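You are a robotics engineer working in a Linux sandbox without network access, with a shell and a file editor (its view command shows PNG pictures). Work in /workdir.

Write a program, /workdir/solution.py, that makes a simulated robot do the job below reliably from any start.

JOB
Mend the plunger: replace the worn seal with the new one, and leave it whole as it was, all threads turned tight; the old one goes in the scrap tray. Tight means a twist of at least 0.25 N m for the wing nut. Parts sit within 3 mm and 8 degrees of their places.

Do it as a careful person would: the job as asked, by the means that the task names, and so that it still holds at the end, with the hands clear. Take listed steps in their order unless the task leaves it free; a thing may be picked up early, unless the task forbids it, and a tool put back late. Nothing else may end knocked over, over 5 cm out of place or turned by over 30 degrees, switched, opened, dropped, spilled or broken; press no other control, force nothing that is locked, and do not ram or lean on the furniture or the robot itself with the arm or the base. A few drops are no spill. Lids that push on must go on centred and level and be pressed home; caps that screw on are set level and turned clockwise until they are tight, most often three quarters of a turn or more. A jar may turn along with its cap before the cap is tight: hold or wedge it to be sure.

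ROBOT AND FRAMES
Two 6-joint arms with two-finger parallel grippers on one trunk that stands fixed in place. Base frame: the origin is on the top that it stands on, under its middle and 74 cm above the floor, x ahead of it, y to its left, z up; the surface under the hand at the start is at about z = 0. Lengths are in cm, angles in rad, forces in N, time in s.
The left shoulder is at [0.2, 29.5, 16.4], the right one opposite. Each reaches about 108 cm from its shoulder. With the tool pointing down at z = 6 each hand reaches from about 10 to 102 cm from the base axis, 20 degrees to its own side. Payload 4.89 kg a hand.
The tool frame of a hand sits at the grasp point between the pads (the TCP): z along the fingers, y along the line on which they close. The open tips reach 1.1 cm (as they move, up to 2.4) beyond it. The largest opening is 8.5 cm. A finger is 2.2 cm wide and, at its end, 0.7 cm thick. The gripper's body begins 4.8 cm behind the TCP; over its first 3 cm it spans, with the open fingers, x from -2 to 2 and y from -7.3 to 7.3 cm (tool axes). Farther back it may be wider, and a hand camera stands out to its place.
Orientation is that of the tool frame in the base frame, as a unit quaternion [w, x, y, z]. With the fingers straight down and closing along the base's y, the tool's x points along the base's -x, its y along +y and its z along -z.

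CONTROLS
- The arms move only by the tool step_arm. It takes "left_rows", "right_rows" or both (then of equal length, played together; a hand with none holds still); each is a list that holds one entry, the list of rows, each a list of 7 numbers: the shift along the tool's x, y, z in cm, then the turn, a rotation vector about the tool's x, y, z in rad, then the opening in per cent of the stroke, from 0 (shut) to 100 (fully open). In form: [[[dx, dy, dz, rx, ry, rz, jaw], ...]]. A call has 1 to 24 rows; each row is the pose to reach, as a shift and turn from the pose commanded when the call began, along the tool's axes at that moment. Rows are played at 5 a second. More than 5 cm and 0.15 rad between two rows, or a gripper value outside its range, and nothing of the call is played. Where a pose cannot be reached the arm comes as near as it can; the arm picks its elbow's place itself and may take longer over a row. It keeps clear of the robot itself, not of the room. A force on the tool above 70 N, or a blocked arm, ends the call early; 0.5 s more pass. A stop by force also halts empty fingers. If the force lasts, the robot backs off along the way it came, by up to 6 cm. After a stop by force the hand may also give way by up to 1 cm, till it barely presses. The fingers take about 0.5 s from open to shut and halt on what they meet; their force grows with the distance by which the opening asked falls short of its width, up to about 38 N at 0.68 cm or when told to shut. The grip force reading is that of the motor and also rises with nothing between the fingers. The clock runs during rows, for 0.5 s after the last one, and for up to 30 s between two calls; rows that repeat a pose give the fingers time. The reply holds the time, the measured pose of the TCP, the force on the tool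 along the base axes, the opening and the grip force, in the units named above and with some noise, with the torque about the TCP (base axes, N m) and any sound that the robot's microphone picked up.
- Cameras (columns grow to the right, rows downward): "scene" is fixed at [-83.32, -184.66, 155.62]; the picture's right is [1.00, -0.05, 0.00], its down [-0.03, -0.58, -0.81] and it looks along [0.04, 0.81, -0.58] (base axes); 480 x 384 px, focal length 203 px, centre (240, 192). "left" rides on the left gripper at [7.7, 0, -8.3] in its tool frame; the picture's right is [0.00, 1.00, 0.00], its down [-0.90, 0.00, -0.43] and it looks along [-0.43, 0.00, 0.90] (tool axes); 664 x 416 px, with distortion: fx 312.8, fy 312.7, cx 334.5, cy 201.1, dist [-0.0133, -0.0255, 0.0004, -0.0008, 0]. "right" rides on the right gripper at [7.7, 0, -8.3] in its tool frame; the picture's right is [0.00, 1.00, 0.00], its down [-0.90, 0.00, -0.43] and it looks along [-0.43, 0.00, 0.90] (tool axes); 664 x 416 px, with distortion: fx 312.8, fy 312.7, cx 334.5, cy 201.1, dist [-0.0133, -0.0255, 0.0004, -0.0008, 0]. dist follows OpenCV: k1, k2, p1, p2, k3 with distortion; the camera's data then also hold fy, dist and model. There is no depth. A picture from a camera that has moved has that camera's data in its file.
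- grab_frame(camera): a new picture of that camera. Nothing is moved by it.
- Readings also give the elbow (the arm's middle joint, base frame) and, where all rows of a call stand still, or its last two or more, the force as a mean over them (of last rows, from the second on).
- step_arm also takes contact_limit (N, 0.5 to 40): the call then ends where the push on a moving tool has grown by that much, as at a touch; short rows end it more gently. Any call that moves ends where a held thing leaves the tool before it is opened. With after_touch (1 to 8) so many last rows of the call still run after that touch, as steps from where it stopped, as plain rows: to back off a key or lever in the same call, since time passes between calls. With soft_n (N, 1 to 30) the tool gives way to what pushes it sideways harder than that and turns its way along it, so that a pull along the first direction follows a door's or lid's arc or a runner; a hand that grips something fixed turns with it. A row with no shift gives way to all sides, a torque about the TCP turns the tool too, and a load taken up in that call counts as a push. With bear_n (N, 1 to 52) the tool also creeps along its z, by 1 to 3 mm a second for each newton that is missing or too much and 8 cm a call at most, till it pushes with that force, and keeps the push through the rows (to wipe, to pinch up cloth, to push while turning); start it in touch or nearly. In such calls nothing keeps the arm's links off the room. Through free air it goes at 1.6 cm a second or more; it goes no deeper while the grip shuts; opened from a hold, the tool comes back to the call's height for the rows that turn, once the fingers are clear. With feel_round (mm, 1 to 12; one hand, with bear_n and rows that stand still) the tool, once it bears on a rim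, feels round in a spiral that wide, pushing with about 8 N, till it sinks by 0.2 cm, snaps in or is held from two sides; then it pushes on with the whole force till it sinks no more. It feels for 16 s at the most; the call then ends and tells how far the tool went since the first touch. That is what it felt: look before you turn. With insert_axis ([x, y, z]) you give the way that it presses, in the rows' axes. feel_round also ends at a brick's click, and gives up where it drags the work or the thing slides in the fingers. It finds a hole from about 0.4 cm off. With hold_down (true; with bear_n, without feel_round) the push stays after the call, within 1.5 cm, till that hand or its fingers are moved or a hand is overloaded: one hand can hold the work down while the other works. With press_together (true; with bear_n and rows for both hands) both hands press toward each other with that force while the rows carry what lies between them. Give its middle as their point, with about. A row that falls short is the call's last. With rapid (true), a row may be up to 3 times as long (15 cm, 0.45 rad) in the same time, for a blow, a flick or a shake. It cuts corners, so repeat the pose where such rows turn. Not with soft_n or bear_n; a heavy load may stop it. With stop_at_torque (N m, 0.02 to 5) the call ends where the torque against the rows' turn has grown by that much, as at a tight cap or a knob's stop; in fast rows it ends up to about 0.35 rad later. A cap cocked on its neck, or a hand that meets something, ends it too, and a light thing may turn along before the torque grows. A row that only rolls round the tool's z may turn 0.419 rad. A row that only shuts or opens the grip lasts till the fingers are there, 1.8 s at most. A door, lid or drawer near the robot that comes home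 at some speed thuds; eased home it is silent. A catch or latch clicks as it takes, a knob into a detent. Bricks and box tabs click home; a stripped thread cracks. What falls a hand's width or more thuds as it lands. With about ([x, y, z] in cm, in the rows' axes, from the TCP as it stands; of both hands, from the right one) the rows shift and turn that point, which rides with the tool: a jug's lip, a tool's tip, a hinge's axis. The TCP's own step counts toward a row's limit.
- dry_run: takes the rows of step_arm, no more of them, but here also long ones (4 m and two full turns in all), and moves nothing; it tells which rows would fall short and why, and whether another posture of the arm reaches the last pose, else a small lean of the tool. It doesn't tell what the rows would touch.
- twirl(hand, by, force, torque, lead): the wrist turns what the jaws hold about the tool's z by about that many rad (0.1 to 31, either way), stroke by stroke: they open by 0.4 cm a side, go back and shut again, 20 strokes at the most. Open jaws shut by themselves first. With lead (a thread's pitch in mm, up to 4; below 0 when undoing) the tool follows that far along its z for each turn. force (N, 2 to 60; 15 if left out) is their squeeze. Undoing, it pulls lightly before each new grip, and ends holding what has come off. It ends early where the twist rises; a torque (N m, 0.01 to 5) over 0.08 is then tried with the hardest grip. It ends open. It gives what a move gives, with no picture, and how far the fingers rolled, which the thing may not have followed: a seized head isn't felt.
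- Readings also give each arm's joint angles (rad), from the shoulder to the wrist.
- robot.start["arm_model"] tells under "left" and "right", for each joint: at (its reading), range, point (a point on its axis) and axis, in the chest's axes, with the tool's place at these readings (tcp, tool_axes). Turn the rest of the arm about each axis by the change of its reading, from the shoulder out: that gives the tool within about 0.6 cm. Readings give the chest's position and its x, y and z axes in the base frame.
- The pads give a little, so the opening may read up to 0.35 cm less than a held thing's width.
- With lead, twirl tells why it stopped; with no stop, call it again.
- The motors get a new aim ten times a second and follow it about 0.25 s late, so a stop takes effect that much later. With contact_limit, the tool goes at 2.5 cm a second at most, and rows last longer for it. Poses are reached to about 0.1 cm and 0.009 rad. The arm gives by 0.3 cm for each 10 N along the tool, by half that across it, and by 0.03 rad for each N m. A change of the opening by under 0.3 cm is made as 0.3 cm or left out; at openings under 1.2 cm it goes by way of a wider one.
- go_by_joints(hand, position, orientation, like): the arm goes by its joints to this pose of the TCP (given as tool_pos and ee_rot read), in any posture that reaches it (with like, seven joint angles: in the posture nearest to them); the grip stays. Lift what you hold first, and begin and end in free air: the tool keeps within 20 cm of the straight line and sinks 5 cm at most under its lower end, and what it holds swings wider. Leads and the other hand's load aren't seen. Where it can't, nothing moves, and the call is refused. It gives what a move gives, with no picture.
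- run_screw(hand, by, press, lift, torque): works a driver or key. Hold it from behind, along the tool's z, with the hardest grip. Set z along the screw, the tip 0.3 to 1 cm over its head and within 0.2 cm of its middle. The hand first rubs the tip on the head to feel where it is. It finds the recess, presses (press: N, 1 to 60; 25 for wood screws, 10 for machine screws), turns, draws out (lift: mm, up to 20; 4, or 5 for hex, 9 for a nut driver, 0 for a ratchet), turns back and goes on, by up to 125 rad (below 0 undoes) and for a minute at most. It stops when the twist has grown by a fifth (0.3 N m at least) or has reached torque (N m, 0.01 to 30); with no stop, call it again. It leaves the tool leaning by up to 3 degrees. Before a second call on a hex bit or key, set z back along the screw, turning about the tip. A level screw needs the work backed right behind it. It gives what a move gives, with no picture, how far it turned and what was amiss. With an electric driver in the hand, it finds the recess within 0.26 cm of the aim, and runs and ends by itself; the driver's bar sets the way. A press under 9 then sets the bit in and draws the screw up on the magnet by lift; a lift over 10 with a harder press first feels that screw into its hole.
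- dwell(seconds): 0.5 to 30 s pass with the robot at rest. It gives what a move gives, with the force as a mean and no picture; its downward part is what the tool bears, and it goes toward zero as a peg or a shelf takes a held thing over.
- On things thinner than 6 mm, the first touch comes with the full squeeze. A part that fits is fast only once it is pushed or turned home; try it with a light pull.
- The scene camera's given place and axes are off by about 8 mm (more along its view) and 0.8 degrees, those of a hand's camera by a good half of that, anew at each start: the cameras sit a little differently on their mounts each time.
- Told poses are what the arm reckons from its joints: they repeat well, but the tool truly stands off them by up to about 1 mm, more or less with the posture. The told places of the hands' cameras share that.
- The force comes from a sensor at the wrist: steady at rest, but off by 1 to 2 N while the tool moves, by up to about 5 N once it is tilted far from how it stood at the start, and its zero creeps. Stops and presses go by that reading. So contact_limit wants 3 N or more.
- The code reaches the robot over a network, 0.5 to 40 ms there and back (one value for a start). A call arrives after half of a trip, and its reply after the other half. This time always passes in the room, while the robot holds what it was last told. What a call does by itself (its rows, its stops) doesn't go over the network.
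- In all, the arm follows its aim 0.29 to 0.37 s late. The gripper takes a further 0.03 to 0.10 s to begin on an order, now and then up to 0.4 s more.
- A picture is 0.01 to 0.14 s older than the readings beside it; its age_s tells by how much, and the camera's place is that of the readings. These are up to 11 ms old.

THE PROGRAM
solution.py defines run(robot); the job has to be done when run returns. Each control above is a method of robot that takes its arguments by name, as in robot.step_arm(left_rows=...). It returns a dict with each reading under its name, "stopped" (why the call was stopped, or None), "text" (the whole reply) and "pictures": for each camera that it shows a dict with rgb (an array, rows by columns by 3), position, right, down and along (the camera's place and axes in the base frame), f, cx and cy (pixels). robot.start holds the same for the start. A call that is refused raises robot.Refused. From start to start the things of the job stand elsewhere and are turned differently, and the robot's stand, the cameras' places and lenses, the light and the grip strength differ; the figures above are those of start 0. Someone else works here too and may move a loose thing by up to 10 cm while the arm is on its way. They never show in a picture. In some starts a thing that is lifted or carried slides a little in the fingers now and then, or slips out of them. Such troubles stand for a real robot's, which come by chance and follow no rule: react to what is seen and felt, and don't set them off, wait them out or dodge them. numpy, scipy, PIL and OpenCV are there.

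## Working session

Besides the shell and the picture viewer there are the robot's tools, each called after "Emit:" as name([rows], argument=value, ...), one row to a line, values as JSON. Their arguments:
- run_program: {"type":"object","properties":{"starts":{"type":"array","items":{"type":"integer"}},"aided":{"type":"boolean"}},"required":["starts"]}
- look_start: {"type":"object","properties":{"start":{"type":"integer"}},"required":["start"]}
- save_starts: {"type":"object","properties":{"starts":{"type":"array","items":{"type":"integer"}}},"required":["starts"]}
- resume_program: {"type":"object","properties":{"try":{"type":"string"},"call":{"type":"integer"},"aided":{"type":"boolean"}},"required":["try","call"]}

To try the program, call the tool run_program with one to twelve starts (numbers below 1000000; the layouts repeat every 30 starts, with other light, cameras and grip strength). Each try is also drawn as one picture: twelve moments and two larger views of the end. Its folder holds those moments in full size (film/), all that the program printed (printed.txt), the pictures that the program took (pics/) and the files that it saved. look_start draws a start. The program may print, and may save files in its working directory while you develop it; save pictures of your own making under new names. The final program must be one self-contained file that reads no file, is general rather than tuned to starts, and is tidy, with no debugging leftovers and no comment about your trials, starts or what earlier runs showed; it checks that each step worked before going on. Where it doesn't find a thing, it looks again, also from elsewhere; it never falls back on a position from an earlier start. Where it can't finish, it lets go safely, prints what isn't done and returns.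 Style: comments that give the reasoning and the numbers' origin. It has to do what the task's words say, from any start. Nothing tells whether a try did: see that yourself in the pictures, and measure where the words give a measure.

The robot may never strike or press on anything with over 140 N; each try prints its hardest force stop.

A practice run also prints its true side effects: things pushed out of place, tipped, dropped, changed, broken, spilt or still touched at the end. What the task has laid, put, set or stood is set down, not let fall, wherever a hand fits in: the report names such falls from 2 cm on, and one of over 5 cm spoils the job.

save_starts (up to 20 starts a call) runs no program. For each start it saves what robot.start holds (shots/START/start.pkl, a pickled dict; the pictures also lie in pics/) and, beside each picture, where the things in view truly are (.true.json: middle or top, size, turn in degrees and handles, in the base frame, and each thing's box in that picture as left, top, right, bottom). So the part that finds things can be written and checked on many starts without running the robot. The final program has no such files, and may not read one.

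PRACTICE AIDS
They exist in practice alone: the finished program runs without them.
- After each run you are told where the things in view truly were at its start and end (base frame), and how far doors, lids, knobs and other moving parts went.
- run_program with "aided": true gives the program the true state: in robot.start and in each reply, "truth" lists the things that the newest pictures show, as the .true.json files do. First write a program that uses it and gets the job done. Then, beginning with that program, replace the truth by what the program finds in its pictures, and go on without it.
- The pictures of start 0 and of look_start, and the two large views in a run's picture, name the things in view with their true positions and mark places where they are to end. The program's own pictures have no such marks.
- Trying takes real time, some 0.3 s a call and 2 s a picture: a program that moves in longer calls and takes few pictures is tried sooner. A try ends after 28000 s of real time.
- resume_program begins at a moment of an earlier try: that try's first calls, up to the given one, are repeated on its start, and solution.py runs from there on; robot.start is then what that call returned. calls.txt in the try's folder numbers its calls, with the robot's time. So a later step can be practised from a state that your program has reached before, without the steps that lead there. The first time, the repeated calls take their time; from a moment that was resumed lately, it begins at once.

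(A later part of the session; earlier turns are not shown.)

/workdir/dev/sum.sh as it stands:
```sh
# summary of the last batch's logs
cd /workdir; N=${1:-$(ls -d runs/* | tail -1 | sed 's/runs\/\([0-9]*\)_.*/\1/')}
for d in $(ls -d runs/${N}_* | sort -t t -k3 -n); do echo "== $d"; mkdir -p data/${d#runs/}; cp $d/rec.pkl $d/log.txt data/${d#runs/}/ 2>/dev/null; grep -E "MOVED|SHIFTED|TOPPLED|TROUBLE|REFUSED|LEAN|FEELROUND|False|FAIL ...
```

```bash
cd /workdir && sh dev/sum.sh 035 220 60 && wc src/*.py
```

```text
== runs/035_start4
[91 192]   approach (array([ 22.11, -10.75,   2.87]), 1.57, -0.25, 3.9) LEAN
[91 192]   NOTE drop wing nut [ 22.1  -11.09   0.  ] -0.25
[92 194]   stop:  [22.09, -10.71, 17.93] [-1.6, 0.8, -0.6] gap 8.52 heard: thud
[92 194] recover wing nut
[96 200]   see wing nut True [ 22.28 -18.8   -0.  ] tilt 180 m 0.77 w 0.68 TOPPLED pic 8 err [ 0.18 -7.7 ] true tilt 14
[97 200]   dry: right hand would fall short: row 2, 3, 4 (row 2: the arm would meet the robot's body; short by 1.0 cm and 0.035 rad; another posture of the arm reache
[100 218]   approach (array([ 22.3 , -18.8 ,   2.45]), 3.21, 0.45, 7.2) LEAN
[101 218]   see wing nut True [ 22.2  -18.72   0.  ] tilt 180 m 0.74 w 0.61 TOPPLED pic 9 err [ 0.1  -7.62] true tilt 14
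[142 316]   approach (array([22.77, -0.69,  4.12]), -0.52, -0.25, 5.7) LEAN
[142 316]   NOTE drop spacer [22.22 -0.38  0.  ] -0.25
[143 317]   stop:  [22.8, -0.67, 19.09] [-0.5, -0.2, -0.8] gap 8.52 heard: thud
[143 317] recover spacer
[147 320]   see spacer True [22.75  4.08  0.  ] tilt 90 m 0.76 w 0.66 TOPPLED pic 10 err [7.75 6.08] true tilt 0
[150 326]   see spacer True [22.79  4.13 -0.  ] tilt 90 m 0.87 w 0.84 TOPPLED pic 11 err [7.79 6.13] true tilt 0
[159 350]   approach None 
[171 416]   approach (array([ 20.81, -26.53,   2.53]), 1.31, -0.5, 6.8) LEAN
[175 423]   NOTE odd grip None 5.16
[176 425] pick_up -> False
[181 435]   approach (array([24.13, 19.99,  2.57]), 1.31, -0.5, 6.8) LEAN
[204 487]   see spacer True [22.78  4.13 -0.  ] tilt 90 m 0.85 w 0.81 TOPPLED pic 15 err [7.78 6.13] true tilt 0
[207 495]   NOTE odd grip None 4.08
[208 497]   approach None 
[208 497]   approach None 
[208 497]   approach None 
[208 497]   approach None 
[208 497]   approach None 
[208 497]   approach None 
[208 497]   approach None 
[212 505]   approach (array([26.74, 24.54,  3.8 ]), 1.31, 0.65, 5.7) LEAN
[217 514]   dry: right hand would fall short: row 3, 4, 5 (row 3: joint 3 at its end (1 is at the shoulder); short by 0.9 cm and 0.157 rad; another posture of the arm 
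[219 520]   approach (array([27.19, 26.22,  3.49]), 1.31, -0.5, 5.7) LEAN
[220 520]   see spacer True [25.3  22.65  0.  ] tilt 0 m 0.95 w 0.93 SHIFTED pic 16 err [10.3  24.65] true tilt 0
[234 558]   FEELROUND 5.0 [0, 0, 1] [14.96, -1.92, 12.68]
[270 638]   FEELROUND 5.0 [0, 0, 1] [15.08, -1.98, 13.95]
[270 638]   stop: row 3 (right hand): it sank and bears again, or is held from two sides [15.08, -1.98, 13.95] [-0.9, 0.9, -1.1] gap 2.96 the right tool went since the first touch: [0.13, -0.1, -0.03]
[280 654]   approach (array([ 22.22, -18.72,   2.45]), 3.15, 0.45, 7.2) LEAN
[281 654]   see wing nut True [ 22.21 -18.71   0.  ] tilt 180 m 0.72 w 0.56 TOPPLED pic 20 err [ 0.11 -7.61] true tilt 14
[284 663]   NOTE odd grip None 5.6
[285 665]   approach None 
[285 665]   approach None 
[285 665]   approach None 
[285 665]   approach None 
[285 665]   approach None 
[285 665]   approach None 
[285 665]   approach None 
[285 665]   approach None 
[291 684]   approach (array([22.5 , 10.97,  2.  ]), -1.57, -1.0, 7.2) LEAN
[297 698]   approach (array([22.53, 12.3 ,  2.38]), -1.57, 0.25, 7.2) LEAN
[298 698]   see wing nut True [22.19 11.94  0.  ] tilt 90 m 0.71 w 0.69 TOPPLED pic 21 err [-0.11  0.04] true tilt 90
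[301 708]   NOTE odd grip None 5.52
[306 716]   stop: row 17 (right hand): the held thing left the tool [25.78, -11.55, 14.21] [-2.5, 1.0, -1.1] gap 0.0 heard: thud
[306 716] TROUBLE in lay_down the right arm did not get to [ 25.8 -11.5  14.3] [ 25.78 -11.55  14.21]
[306 716] recover wing nut
[310 722]   see wing nut True [ 31.05 -15.36  -0.  ] tilt 180 m 0.76 w 0.73 TOPPLED pic 22 err [-0.15 -0.06] true tilt 172
[314 729]   see wing nut True [ 31.07 -15.29   0.  ] tilt 180 m 0.63 w 0.57 TOPPLED pic 23 err [-0.13  0.01] true tilt 172
[317 736]   approach (array([ 30.59, -15.29,   2.56]), 0.0, 0.65, 6.4) LEAN
[318 736]   see wing nut False  pic 24 true ([31.2, -15.3, 1.4], 172)
[318 736] TROUBLE in pick_up the wing nut is not where the hand can take it [ 26.33 -15.33   8.18]
[318 736] recover wing nut
[322 746]   see wing nut True [ 31.06 -15.35   0.  ] tilt 180 m 0.77 w 0.70 TOPPLED pic 25 err [-0.14 -0.05] true tilt 172
== runs/035_start9
[28 52]   see new seal True [34.15 -9.62  0.  ] tilt 180 m 0.83 w 0.79 TOPPLED pic 6 err [-0.15  0.18] true tilt 0
[137 285]   approach (array([17.47, -4.23,  4.21]), 0.26, 0.45, 5.7) LEAN
[137 285]   NOTE drop spacer [18.47 -3.96  0.  ] 0.45
[138 286]   stop:  [17.54, -4.19, 19.29] [1.2, -0.1, 1.8] gap 8.52 heard: thud
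[138 286] recover spacer
[156 324]   approach (array([16.5 , -2.01,  3.23]), 1.57, 0.25, 6.8) LEAN
[156 324]   NOTE drop lower seal [16.5 -1.5  0. ] 0.25
[157 325]   stop:  [16.55, -1.94, 18.3] [0.0, -0.2, 1.0] gap 8.47 heard: thud
[157 325] recover lower seal
[161 331]   see lower seal True [16.57 -0.78  0.  ] tilt 180 m 0.94 w 0.93 TOPPLED pic 10 err [ 0.07 -0.08] true tilt 0
[163 339]   approach (array([16.57, -0.9 ,  2.52]), 1.57, 0.45, 6.8) LEAN
[183 381]   approach (array([34.27, -9.18,  2.5 ]), -1.83, 0.65, 6.8) LEAN
[187 388]   NOTE odd grip None 5.11
[188 390] pick_up -> False
[194 409]   approach (array([17.2 , -1.69,  2.53]), 2.88, 0.65, 6.7) LEAN
[255 539]   see follower True [26.22  2.74  0.  ] tilt 0 m 0.81 w 0.73 SHIFTED pic 18 err [ 0.02 -0.06] true tilt 0
[343 731]   NOTE nut height before tighten 12.87
[370 766]   see lower seal True [24.1  16.82  0.4 ] tilt 180 m 0.96 w 0.95 TOPPLED pic 24 err [-0.   -0.08] true tilt 0
[370 766] END []
== runs/035_start14
[89 188] TROUBLE in undo_nut the wing nut slipped out [ 29.88 -11.96  19.49]
[91 191] recover wing nut
[123 251] TROUBLE in take_off the follower slipped out [ 29.83 -11.94  19.82]
[125 254] recover follower
[176 357]   approach (array([ 31.98, -24.73,   4.  ]), 0.26, -0.25, 5.7) LEAN
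[176 357]   NOTE drop spacer [ 31.43 -24.88   0.  ] -0.25
[177 358]   stop:  [31.93, -24.69, 19.03] [-0.5, 1.4, -1.2] gap 8.53 heard: thud
[177 358] recover spacer
[182 361]   dry: right hand would fall short: row 4 (row 4: the arm would meet the robot's body; short by 1.5 cm and 0.0 rad; no clear posture reaches the last pose fr
[183 361]   dry: right hand would fall short: row 4 (row 4: the arm would meet the robot's body; short by 1.5 cm and 0.0 rad; no clear posture reaches the last pose fr
[204 367]   approach (array([ 24.19, -27.39,   3.65]), 0.0, -0.25, 5.7) LEAN
[216 394]   approach (array([ 34.75, -23.49,   3.56]), 0.26, -0.5, 6.8) LEAN
[216 394]   NOTE drop lower seal [ 33.89 -23.72   0.  ] -0.5
[217 395]   stop:  [34.7, -23.54, 18.58] [-1.1, 0.4, -0.5] gap 8.53 heard: thud
[217 395] recover lower seal
[221 398]   see lower seal True [ 31.96 -24.46   0.  ] tilt 180 m 0.96 w 0.95 TOPPLED pic 13 err [-0.04  0.04] true tilt 0
[224 410]   approach (array([ 32.19, -24.86,   2.5 ]), 2.09, 0.65, 6.8) LEAN
[291 474]   approach (array([ 16.03, -27.78,   2.53]), 0.52, -0.5, 6.8) LEAN
[295 482]   NOTE odd grip None 5.17
[296 484] pick_up -> False
[300 490]   approach (array([ 35.07, -25.35,   2.52]), 0.26, -0.5, 6.8) LEAN
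[318 541]   FEELROUND 5.0 [0, 0, 1] [29.96, -12.13, 9.13]
[318 541]   stop: row 3 (right hand): it sank and bears again, or is held from two sides [29.96, -12.13, 9.13] [-1.0, 1.4, 0.1] gap 5.17 the right tool went since the first touch: [-0.02, -0.17, -0.04]
[344 551]   approach (array([ 24.18, -27.3 ,   3.65]), 0.26, -0.25, 5.7) LEAN
[348 559]   NOTE odd grip None 4.08
[349 561] pick_up -> False
[351 563]   approach (array([ 34.91, -25.39,   3.67]), 0.26, -0.25, 5.7) LEAN
[478 847]   NOTE nut height before tighten 12.87
[500 877]   see lower seal True [43.69 18.56  0.4 ] tilt 180 m 0.96 w 0.96 TOPPLED pic 27 err [-0.11  0.06] true tilt 0
[500 877] END []
== runs/035_start19
[97 206]   approach (array([15.16, -8.43,  2.86]), 1.05, -0.25, 3.9) LEAN
[97 206]   NOTE drop wing nut [15.01 -8.7   0.  ] -0.25
[98 207]   stop:  [15.08, -8.43, 17.86] [-0.3, 1.0, -0.8] gap 8.53 heard: thud
[98 207] recover wing nut
[102 212]   see wing nut False  pic 10 true ([11.4, -15.1, 1.4], 180)
[105 223]   see wing nut True [ 11.4  -15.34  -0.  ] tilt 180 m 0.65 w 0.59 TOPPLED pic 11 err [-0.   -0.24] true tilt 180
[108 243]   approach (array([ 11.11, -15.19,   2.38]), 2.65, 0.25, 7.2) LEAN
[109 243]   see wing nut True [ 11.41 -15.16   0.  ] tilt 180 m 0.67 w 0.50 TOPPLED pic 12 err [ 0.01 -0.06] true tilt 180
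[132 297]   dry: right hand would fall short: row 4 (row 4: the arm would meet the robot's body; short by 3.0 cm and 0.0 rad; no clear posture reaches the last pose fr
[133 297]   dry: right hand would fall short: row 4 (row 4: the arm would meet the robot's body; short by 0.6 cm and 0.0 rad; no clear posture reaches the last pose fr
[135 301]   approach (array([18.6 , -7.93,  3.39]), 1.83, 0.45, 6.8) LEAN
[135 301]   NOTE drop upper seal [18.41 -7.22  0.  ] 0.45
[136 302]   stop:  [18.6, -7.92, 18.36] [0.6, 0.9, 2.4] gap 8.53 heard: thud
[136 302] recover upper seal
[171 400]   FEELROUND 3.0 [0, 0, -1] [15.06, 2.88, 20.74]
[171 400]   stop:  [15.06, 2.88, 20.74] [0.0, 0.0, 0.4] gap 5.17 the right tool went since the first touch: [-0.01, -0.04, 6.43]
[185 447]   approach (array([ 13.04, -22.12,   2.58]), 1.57, -0.25, 6.8) LEAN
[189 454]   NOTE odd grip None 5.19
[190 456] pick_up -> False
[193 463]   approach (array([19.6 , 24.36,  2.63]), 1.31, -0.24, 6.8) LEAN
[210 519]   FEELROUND 5.0 [0, 0, 1] [14.99, 3.07, 9.29]
[210 519]   stop: row 3 (right hand): it sank and bears again, or is held from two sides [14.99, 3.07, 9.29] [-0.4, -0.8, 1.4] gap 5.19 the right tool went since the first touch: [-0.05, 0.13, -0.01]
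[269 642]   approach (array([ 11.39, -15.15,   2.45]), -0.4, 0.45, 7.2) LEAN
[270 642]   see wing nut True [ 11.63 -15.21  -0.  ] tilt 180 m 0.72 w 0.62 TOPPLED pic 21 err [ 0.23 -0.11] true tilt 180
[273 652]   NOTE odd grip None 5.6
[274 654]   approach None 
[274 654]   approach None 
[274 654]   approach None 
[274 654]   approach None 
[274 654]   approach None 
[274 654]   approach None 
[274 654]   approach None 
[274 654]   approach None 
[274 654]   approach None 
[274 654]   approach None 
[274 654]   approach None 
[274 654]   approach None 
[277 662]   approach (array([ 19.78, -13.97,   2.  ]), 1.31, -1.0, 7.2) LEAN
[286 676]   see wing nut True [ 19.82 -15.12  -0.  ] tilt 90 m 0.68 w 0.63 TOPPLED pic 22 err [ 0.02 -0.02] true tilt 90
[289 686]   NOTE odd grip None 5.52
[293 694]   stop: row 16 (right hand): the held thing left the tool [24.06, 15.22, 18.08] [-0.5, 0.8, -3.0] gap 0.0 heard: thud
[293 694] TROUBLE in lay_down the right arm did not get to [24.1 15.5 18.2] [24.06 15.22 18.08]
[293 694] recover wing nut
[297 700]   see wing nut True [26.   19.15  0.  ] tilt 119 m 0.70 w 0.53 TOPPLED pic 23 err [-0.1  -0.25] true tilt 119
[299 711]   approach (array([26.22, 19.39,  2.38]), 0.81, -0.25, 7.2) LEAN
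[300 711]   see wing nut True [26.12 19.31 -0.  ] tilt 119 m 0.74 w 0.63 TOPPLED pic 24 err [ 0.02 -0.09] true tilt 119
[301 711]   approach (array([26.34, 19.54,  2.38]), 0.82, -0.25, 7.2) LEAN
[302 711]   see wing nut True [26.11 19.31 -0.  ] tilt 119 m 0.76 w 0.63 TOPPLED pic 25 err [ 0.01 -0.09] true tilt 119
[305 724]   NOTE odd grip None 5.6
[306 726]   approach None 
[306 726]   approach None 
[306 726]   approach None 
[306 726]   approach None 
[306 726]   approach None 
[311 740]   approach (array([17.3 , -8.54,  2.78]), 3.67, 0.65, 7.2) LEAN
[318 761]   approach (array([16.23, -9.16,  2.38]), 0.52, 0.25, 7.2) LEAN
[319 761]   see wing nut True [15.43 -9.7  -0.  ] tilt 119 m 0.60 w 0.53 SHIFTED pic 26 err [0.13 0.  ] true tilt 119
[322 770]   NOTE odd grip None 5.6
[323 772]   approach None 
[323 772]   approach None 
== runs/035_start23
[90 190]   dry: right hand would fall short: row 4 (row 4: the arm would meet the robot's body; short by 3.1 cm and 0.0 rad; no clear posture reaches the last pose fr
[91 190]   dry: right hand would fall short: row 5 (row 5: the arm would meet the robot's body; short by 2.0 cm and 0.0 rad; no clear posture reaches the last pose fr
[96 193]   approach (array([ 28.7 , -21.5 ,   2.92]), 1.57, 0.25, 3.9) LEAN
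[96 193]   NOTE drop wing nut [ 28.7  -21.15   0.  ] 0.25
[97 195]   stop:  [28.64, -21.58, 17.98] [-0.4, -0.3, 0.1] gap 8.53 heard: thud
[97 195] recover wing nut
[101 201]   see wing nut False  pic 8 true ([29.3, -14.2, 2.2], 156)
[104 207]   see wing nut True [ 28.98 -14.56   0.  ] tilt 180 m 0.50 w 0.45 TOPPLED pic 9 err [-0.32 -0.36] true tilt 156
[106 216]   approach (array([ 29.1 , -14.56,   2.46]), -0.02, -0.5, 7.2) LEAN
[107 216]   see wing nut True [ 29.26 -14.75   0.  ] tilt 180 m 0.71 w 0.63 TOPPLED pic 10 err [-0.04 -0.55] true tilt 156
[116 239]   approach (array([17.49, -2.07,  4.33]), 0.79, -0.5, 4.6) LEAN
[116 239]   NOTE drop follower [16.62 -2.94  0.  ] -0.5
[117 240]   stop:  [17.58, -2.06, 19.29] [-0.4, -0.1, -0.8] gap 8.53 heard: thud
[117 240] recover follower
[121 245]   see follower True [15.08 -5.67  0.  ] tilt 180 m 0.89 w 0.86 TOPPLED pic 11 err [-0.02 -0.07] true tilt 0
[124 255]   approach (array([15.19, -5.28,  3.8 ]), -1.83, 0.25, 5.7) LEAN
[139 292]   FEELROUND 3.0 [0, 0, -1] [19.96, -12.13, 20.34]
[139 292]   stop:  [19.96, -12.13, 20.34] [0.0, 0.2, -1.0] gap 5.15 the right tool went since the first touch: [-0.03, -0.02, 6.2]
[156 330]   stop: row 11 (right hand): the held thing left the tool [31.5, -25.54, 15.71] [0.1, 0.7, -0.2] gap 3.08 heard: thud
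[156 330] TROUBLE in lay_down the right arm did not get to [ 31.5 -25.5  15.7] [ 31.5  -25.54  15.71]
[156 330] recover spacer
[205 433] TROUBLE in pick_up the right arm did not get to [ 30.9 -24.8   7.7] [ 30.87 -24.83   7.72]
[205 433] recover spacer
[268 564]   see wing nut False  pic 24 true ([29.3, -14.2, 2.2], 157)
[268 564] TROUBLE in pick_up the wing nut is not where the hand can take it [ 29.25 -14.65   9.36]
[268 564] recover wing nut
[272 576]   see wing nut False  pic 25 true ([29.3, -14.2, 2.2], 157)
[275 578]   see wing nut False  pic 26 true ([29.3, -14.2, 2.2], 157)
[278 580]   see wing nut False  pic 27 true ([29.3, -14.2, 2.2], 157)
[281 583]   see wing nut False  pic 28 true ([29.3, -14.2, 2.2], 157)
[287 594]   see wing nut False  pic 30 true ([29.3, -14.2, 2.2], 157)
[287 594]   see wing nut False  pic 30 true ([29.3, -14.2, 2.2], 157)
[290 608]   see wing nut False  pic 31 true ([29.3, -14.2, 2.2], 157)
[293 615]   see wing nut False  pic 32 true ([29.3, -14.2, 2.2], 157)
[296 624]   see wing nut False  pic 33 true ([29.3, -14.2, 2.2], 157)
[299 628]   see wing nut False  pic 34 true ([29.3, -14.2, 2.2], 157)
[302 637]   see wing nut False  pic 35 true ([29.3, -14.2, 2.2], 157)
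[302 637] TROUBLE in search the wing nut was not found [ 16.67 -13.92  39.09]
[302 637] recover wing nut
[306 643]   see wing nut False  pic 36 true ([29.3, -14.2, 2.2], 157)
[309 645]   see wing nut False  pic 37 true ([29.3, -14.2, 2.2], 157)
[312 648]   see wing nut False  pic 38 true ([29.3, -14.2, 2.2], 157)
[315 650]   see wing nut False  pic 39 true ([29.3, -14.2, 2.2], 157)
[322 665]   see wing nut False  pic 41 true ([29.3, -14.2, 2.2], 157)
[322 665]   see wing nut False  pic 41 true ([29.3, -14.2, 2.2], 157)
[326 686]   see wing nut False  pic 42 true ([29.3, -14.2, 2.2], 157)
[329 696]   see wing nut False  pic 43 true ([29.3, -14.2, 2.2], 157)
[332 704]   see wing nut False  pic 44 true ([29.3, -14.2, 2.2], 157)
[335 708]   see wing nut False  pic 45 true ([29.3, -14.2, 2.2], 157)
[338 718]   see wing nut False  pic 46 true ([29.3, -14.2, 2.2], 157)
[338 718] TROUBLE in search the wing nut was not found [ 16.77 -13.94  39.07]
[338 718] recover wing nut
[342 722]   see wing nut False  pic 47 true ([29.3, -14.2, 2.2], 157)
[345 724]   see wing nut False  pic 48 true ([29.3, -14.2, 2.2], 157)
[348 727]   see wing nut False  pic 49 true ([29.3, -14.2, 2.2], 157)
[351 730]   see wing nut False  pic 50 true ([29.3, -14.2, 2.2], 157)
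[358 744]   see wing nut False  pic 52 true ([29.3, -14.2, 2.2], 157)
[358 744]   see wing nut False  pic 52 true ([29.3, -14.2, 2.2], 157)
[362 761]   see wing nut False  pic 53 true ([29.3, -14.2, 2.2], 157)
[365 769]   see wing nut False  pic 54 true ([29.3, -14.2, 2.2], 157)
== runs/035_start28
[106 218]   approach (array([18.89,  9.1 ,  4.29]), -0.79, 0.45, 4.6) LEAN
[106 218]   NOTE drop follower [19.65  8.35  0.  ] 0.45
[107 220]   stop:  [19.01, 9.2, 19.29] [-0.9, -0.7, 0.6] gap 8.5 heard: thud
[107 220] recover follower
[111 224]   see follower True [20.81  6.01  0.  ] tilt 180 m 0.91 w 0.88 TOPPLED pic 8 err [0.01 0.01] true tilt 0
[113 232]   approach (array([21.17,  7.35,  3.09]), 1.31, -1.0, 5.7) LEAN
[132 278]   approach (array([ 22.12, -12.85,   3.  ]), -0.79, -0.25, 6.8) LEAN
[132 278]   NOTE drop upper seal [ 21.84 -12.58   0.  ] -0.25
[133 280]   stop:  [22.07, -12.86, 18.03] [1.0, 0.0, 0.2] gap 8.5 heard: thud
[133 280] recover upper seal
[148 316]   approach None 
[176 380]   approach (array([ 8.91, -4.74,  3.25]), -0.79, -0.5, 2.2) LEAN
[180 387]   NOTE odd grip None 0.53
[181 388] pick_up -> False
[181 388]   approach None 
[181 388]   approach None 
[181 388]   approach None 
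[181 388]   approach None 
[181 388]   approach None 
[183 401]   approach (array([ 13.93, -13.33,   3.27]), 0.79, -0.5, 2.1) LEAN
[329 732]   NOTE nut height before tighten 12.87
[364 777]   see lower seal True [21.12 32.1   0.4 ] tilt 180 m 0.96 w 0.96 TOPPLED pic 23 err [0.12 0.1 ] true tilt 0
[364 777] END []
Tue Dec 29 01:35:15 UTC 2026
   309   1982  13637 src/a_geom.py
   308   2164  16051 src/b_eyes.py
   169    838   6977 src/c_arm.py
   803   4583  39420 src/d_job.py
  1589   9567  76085 src/final.py
  3178  19134 152170 total
```

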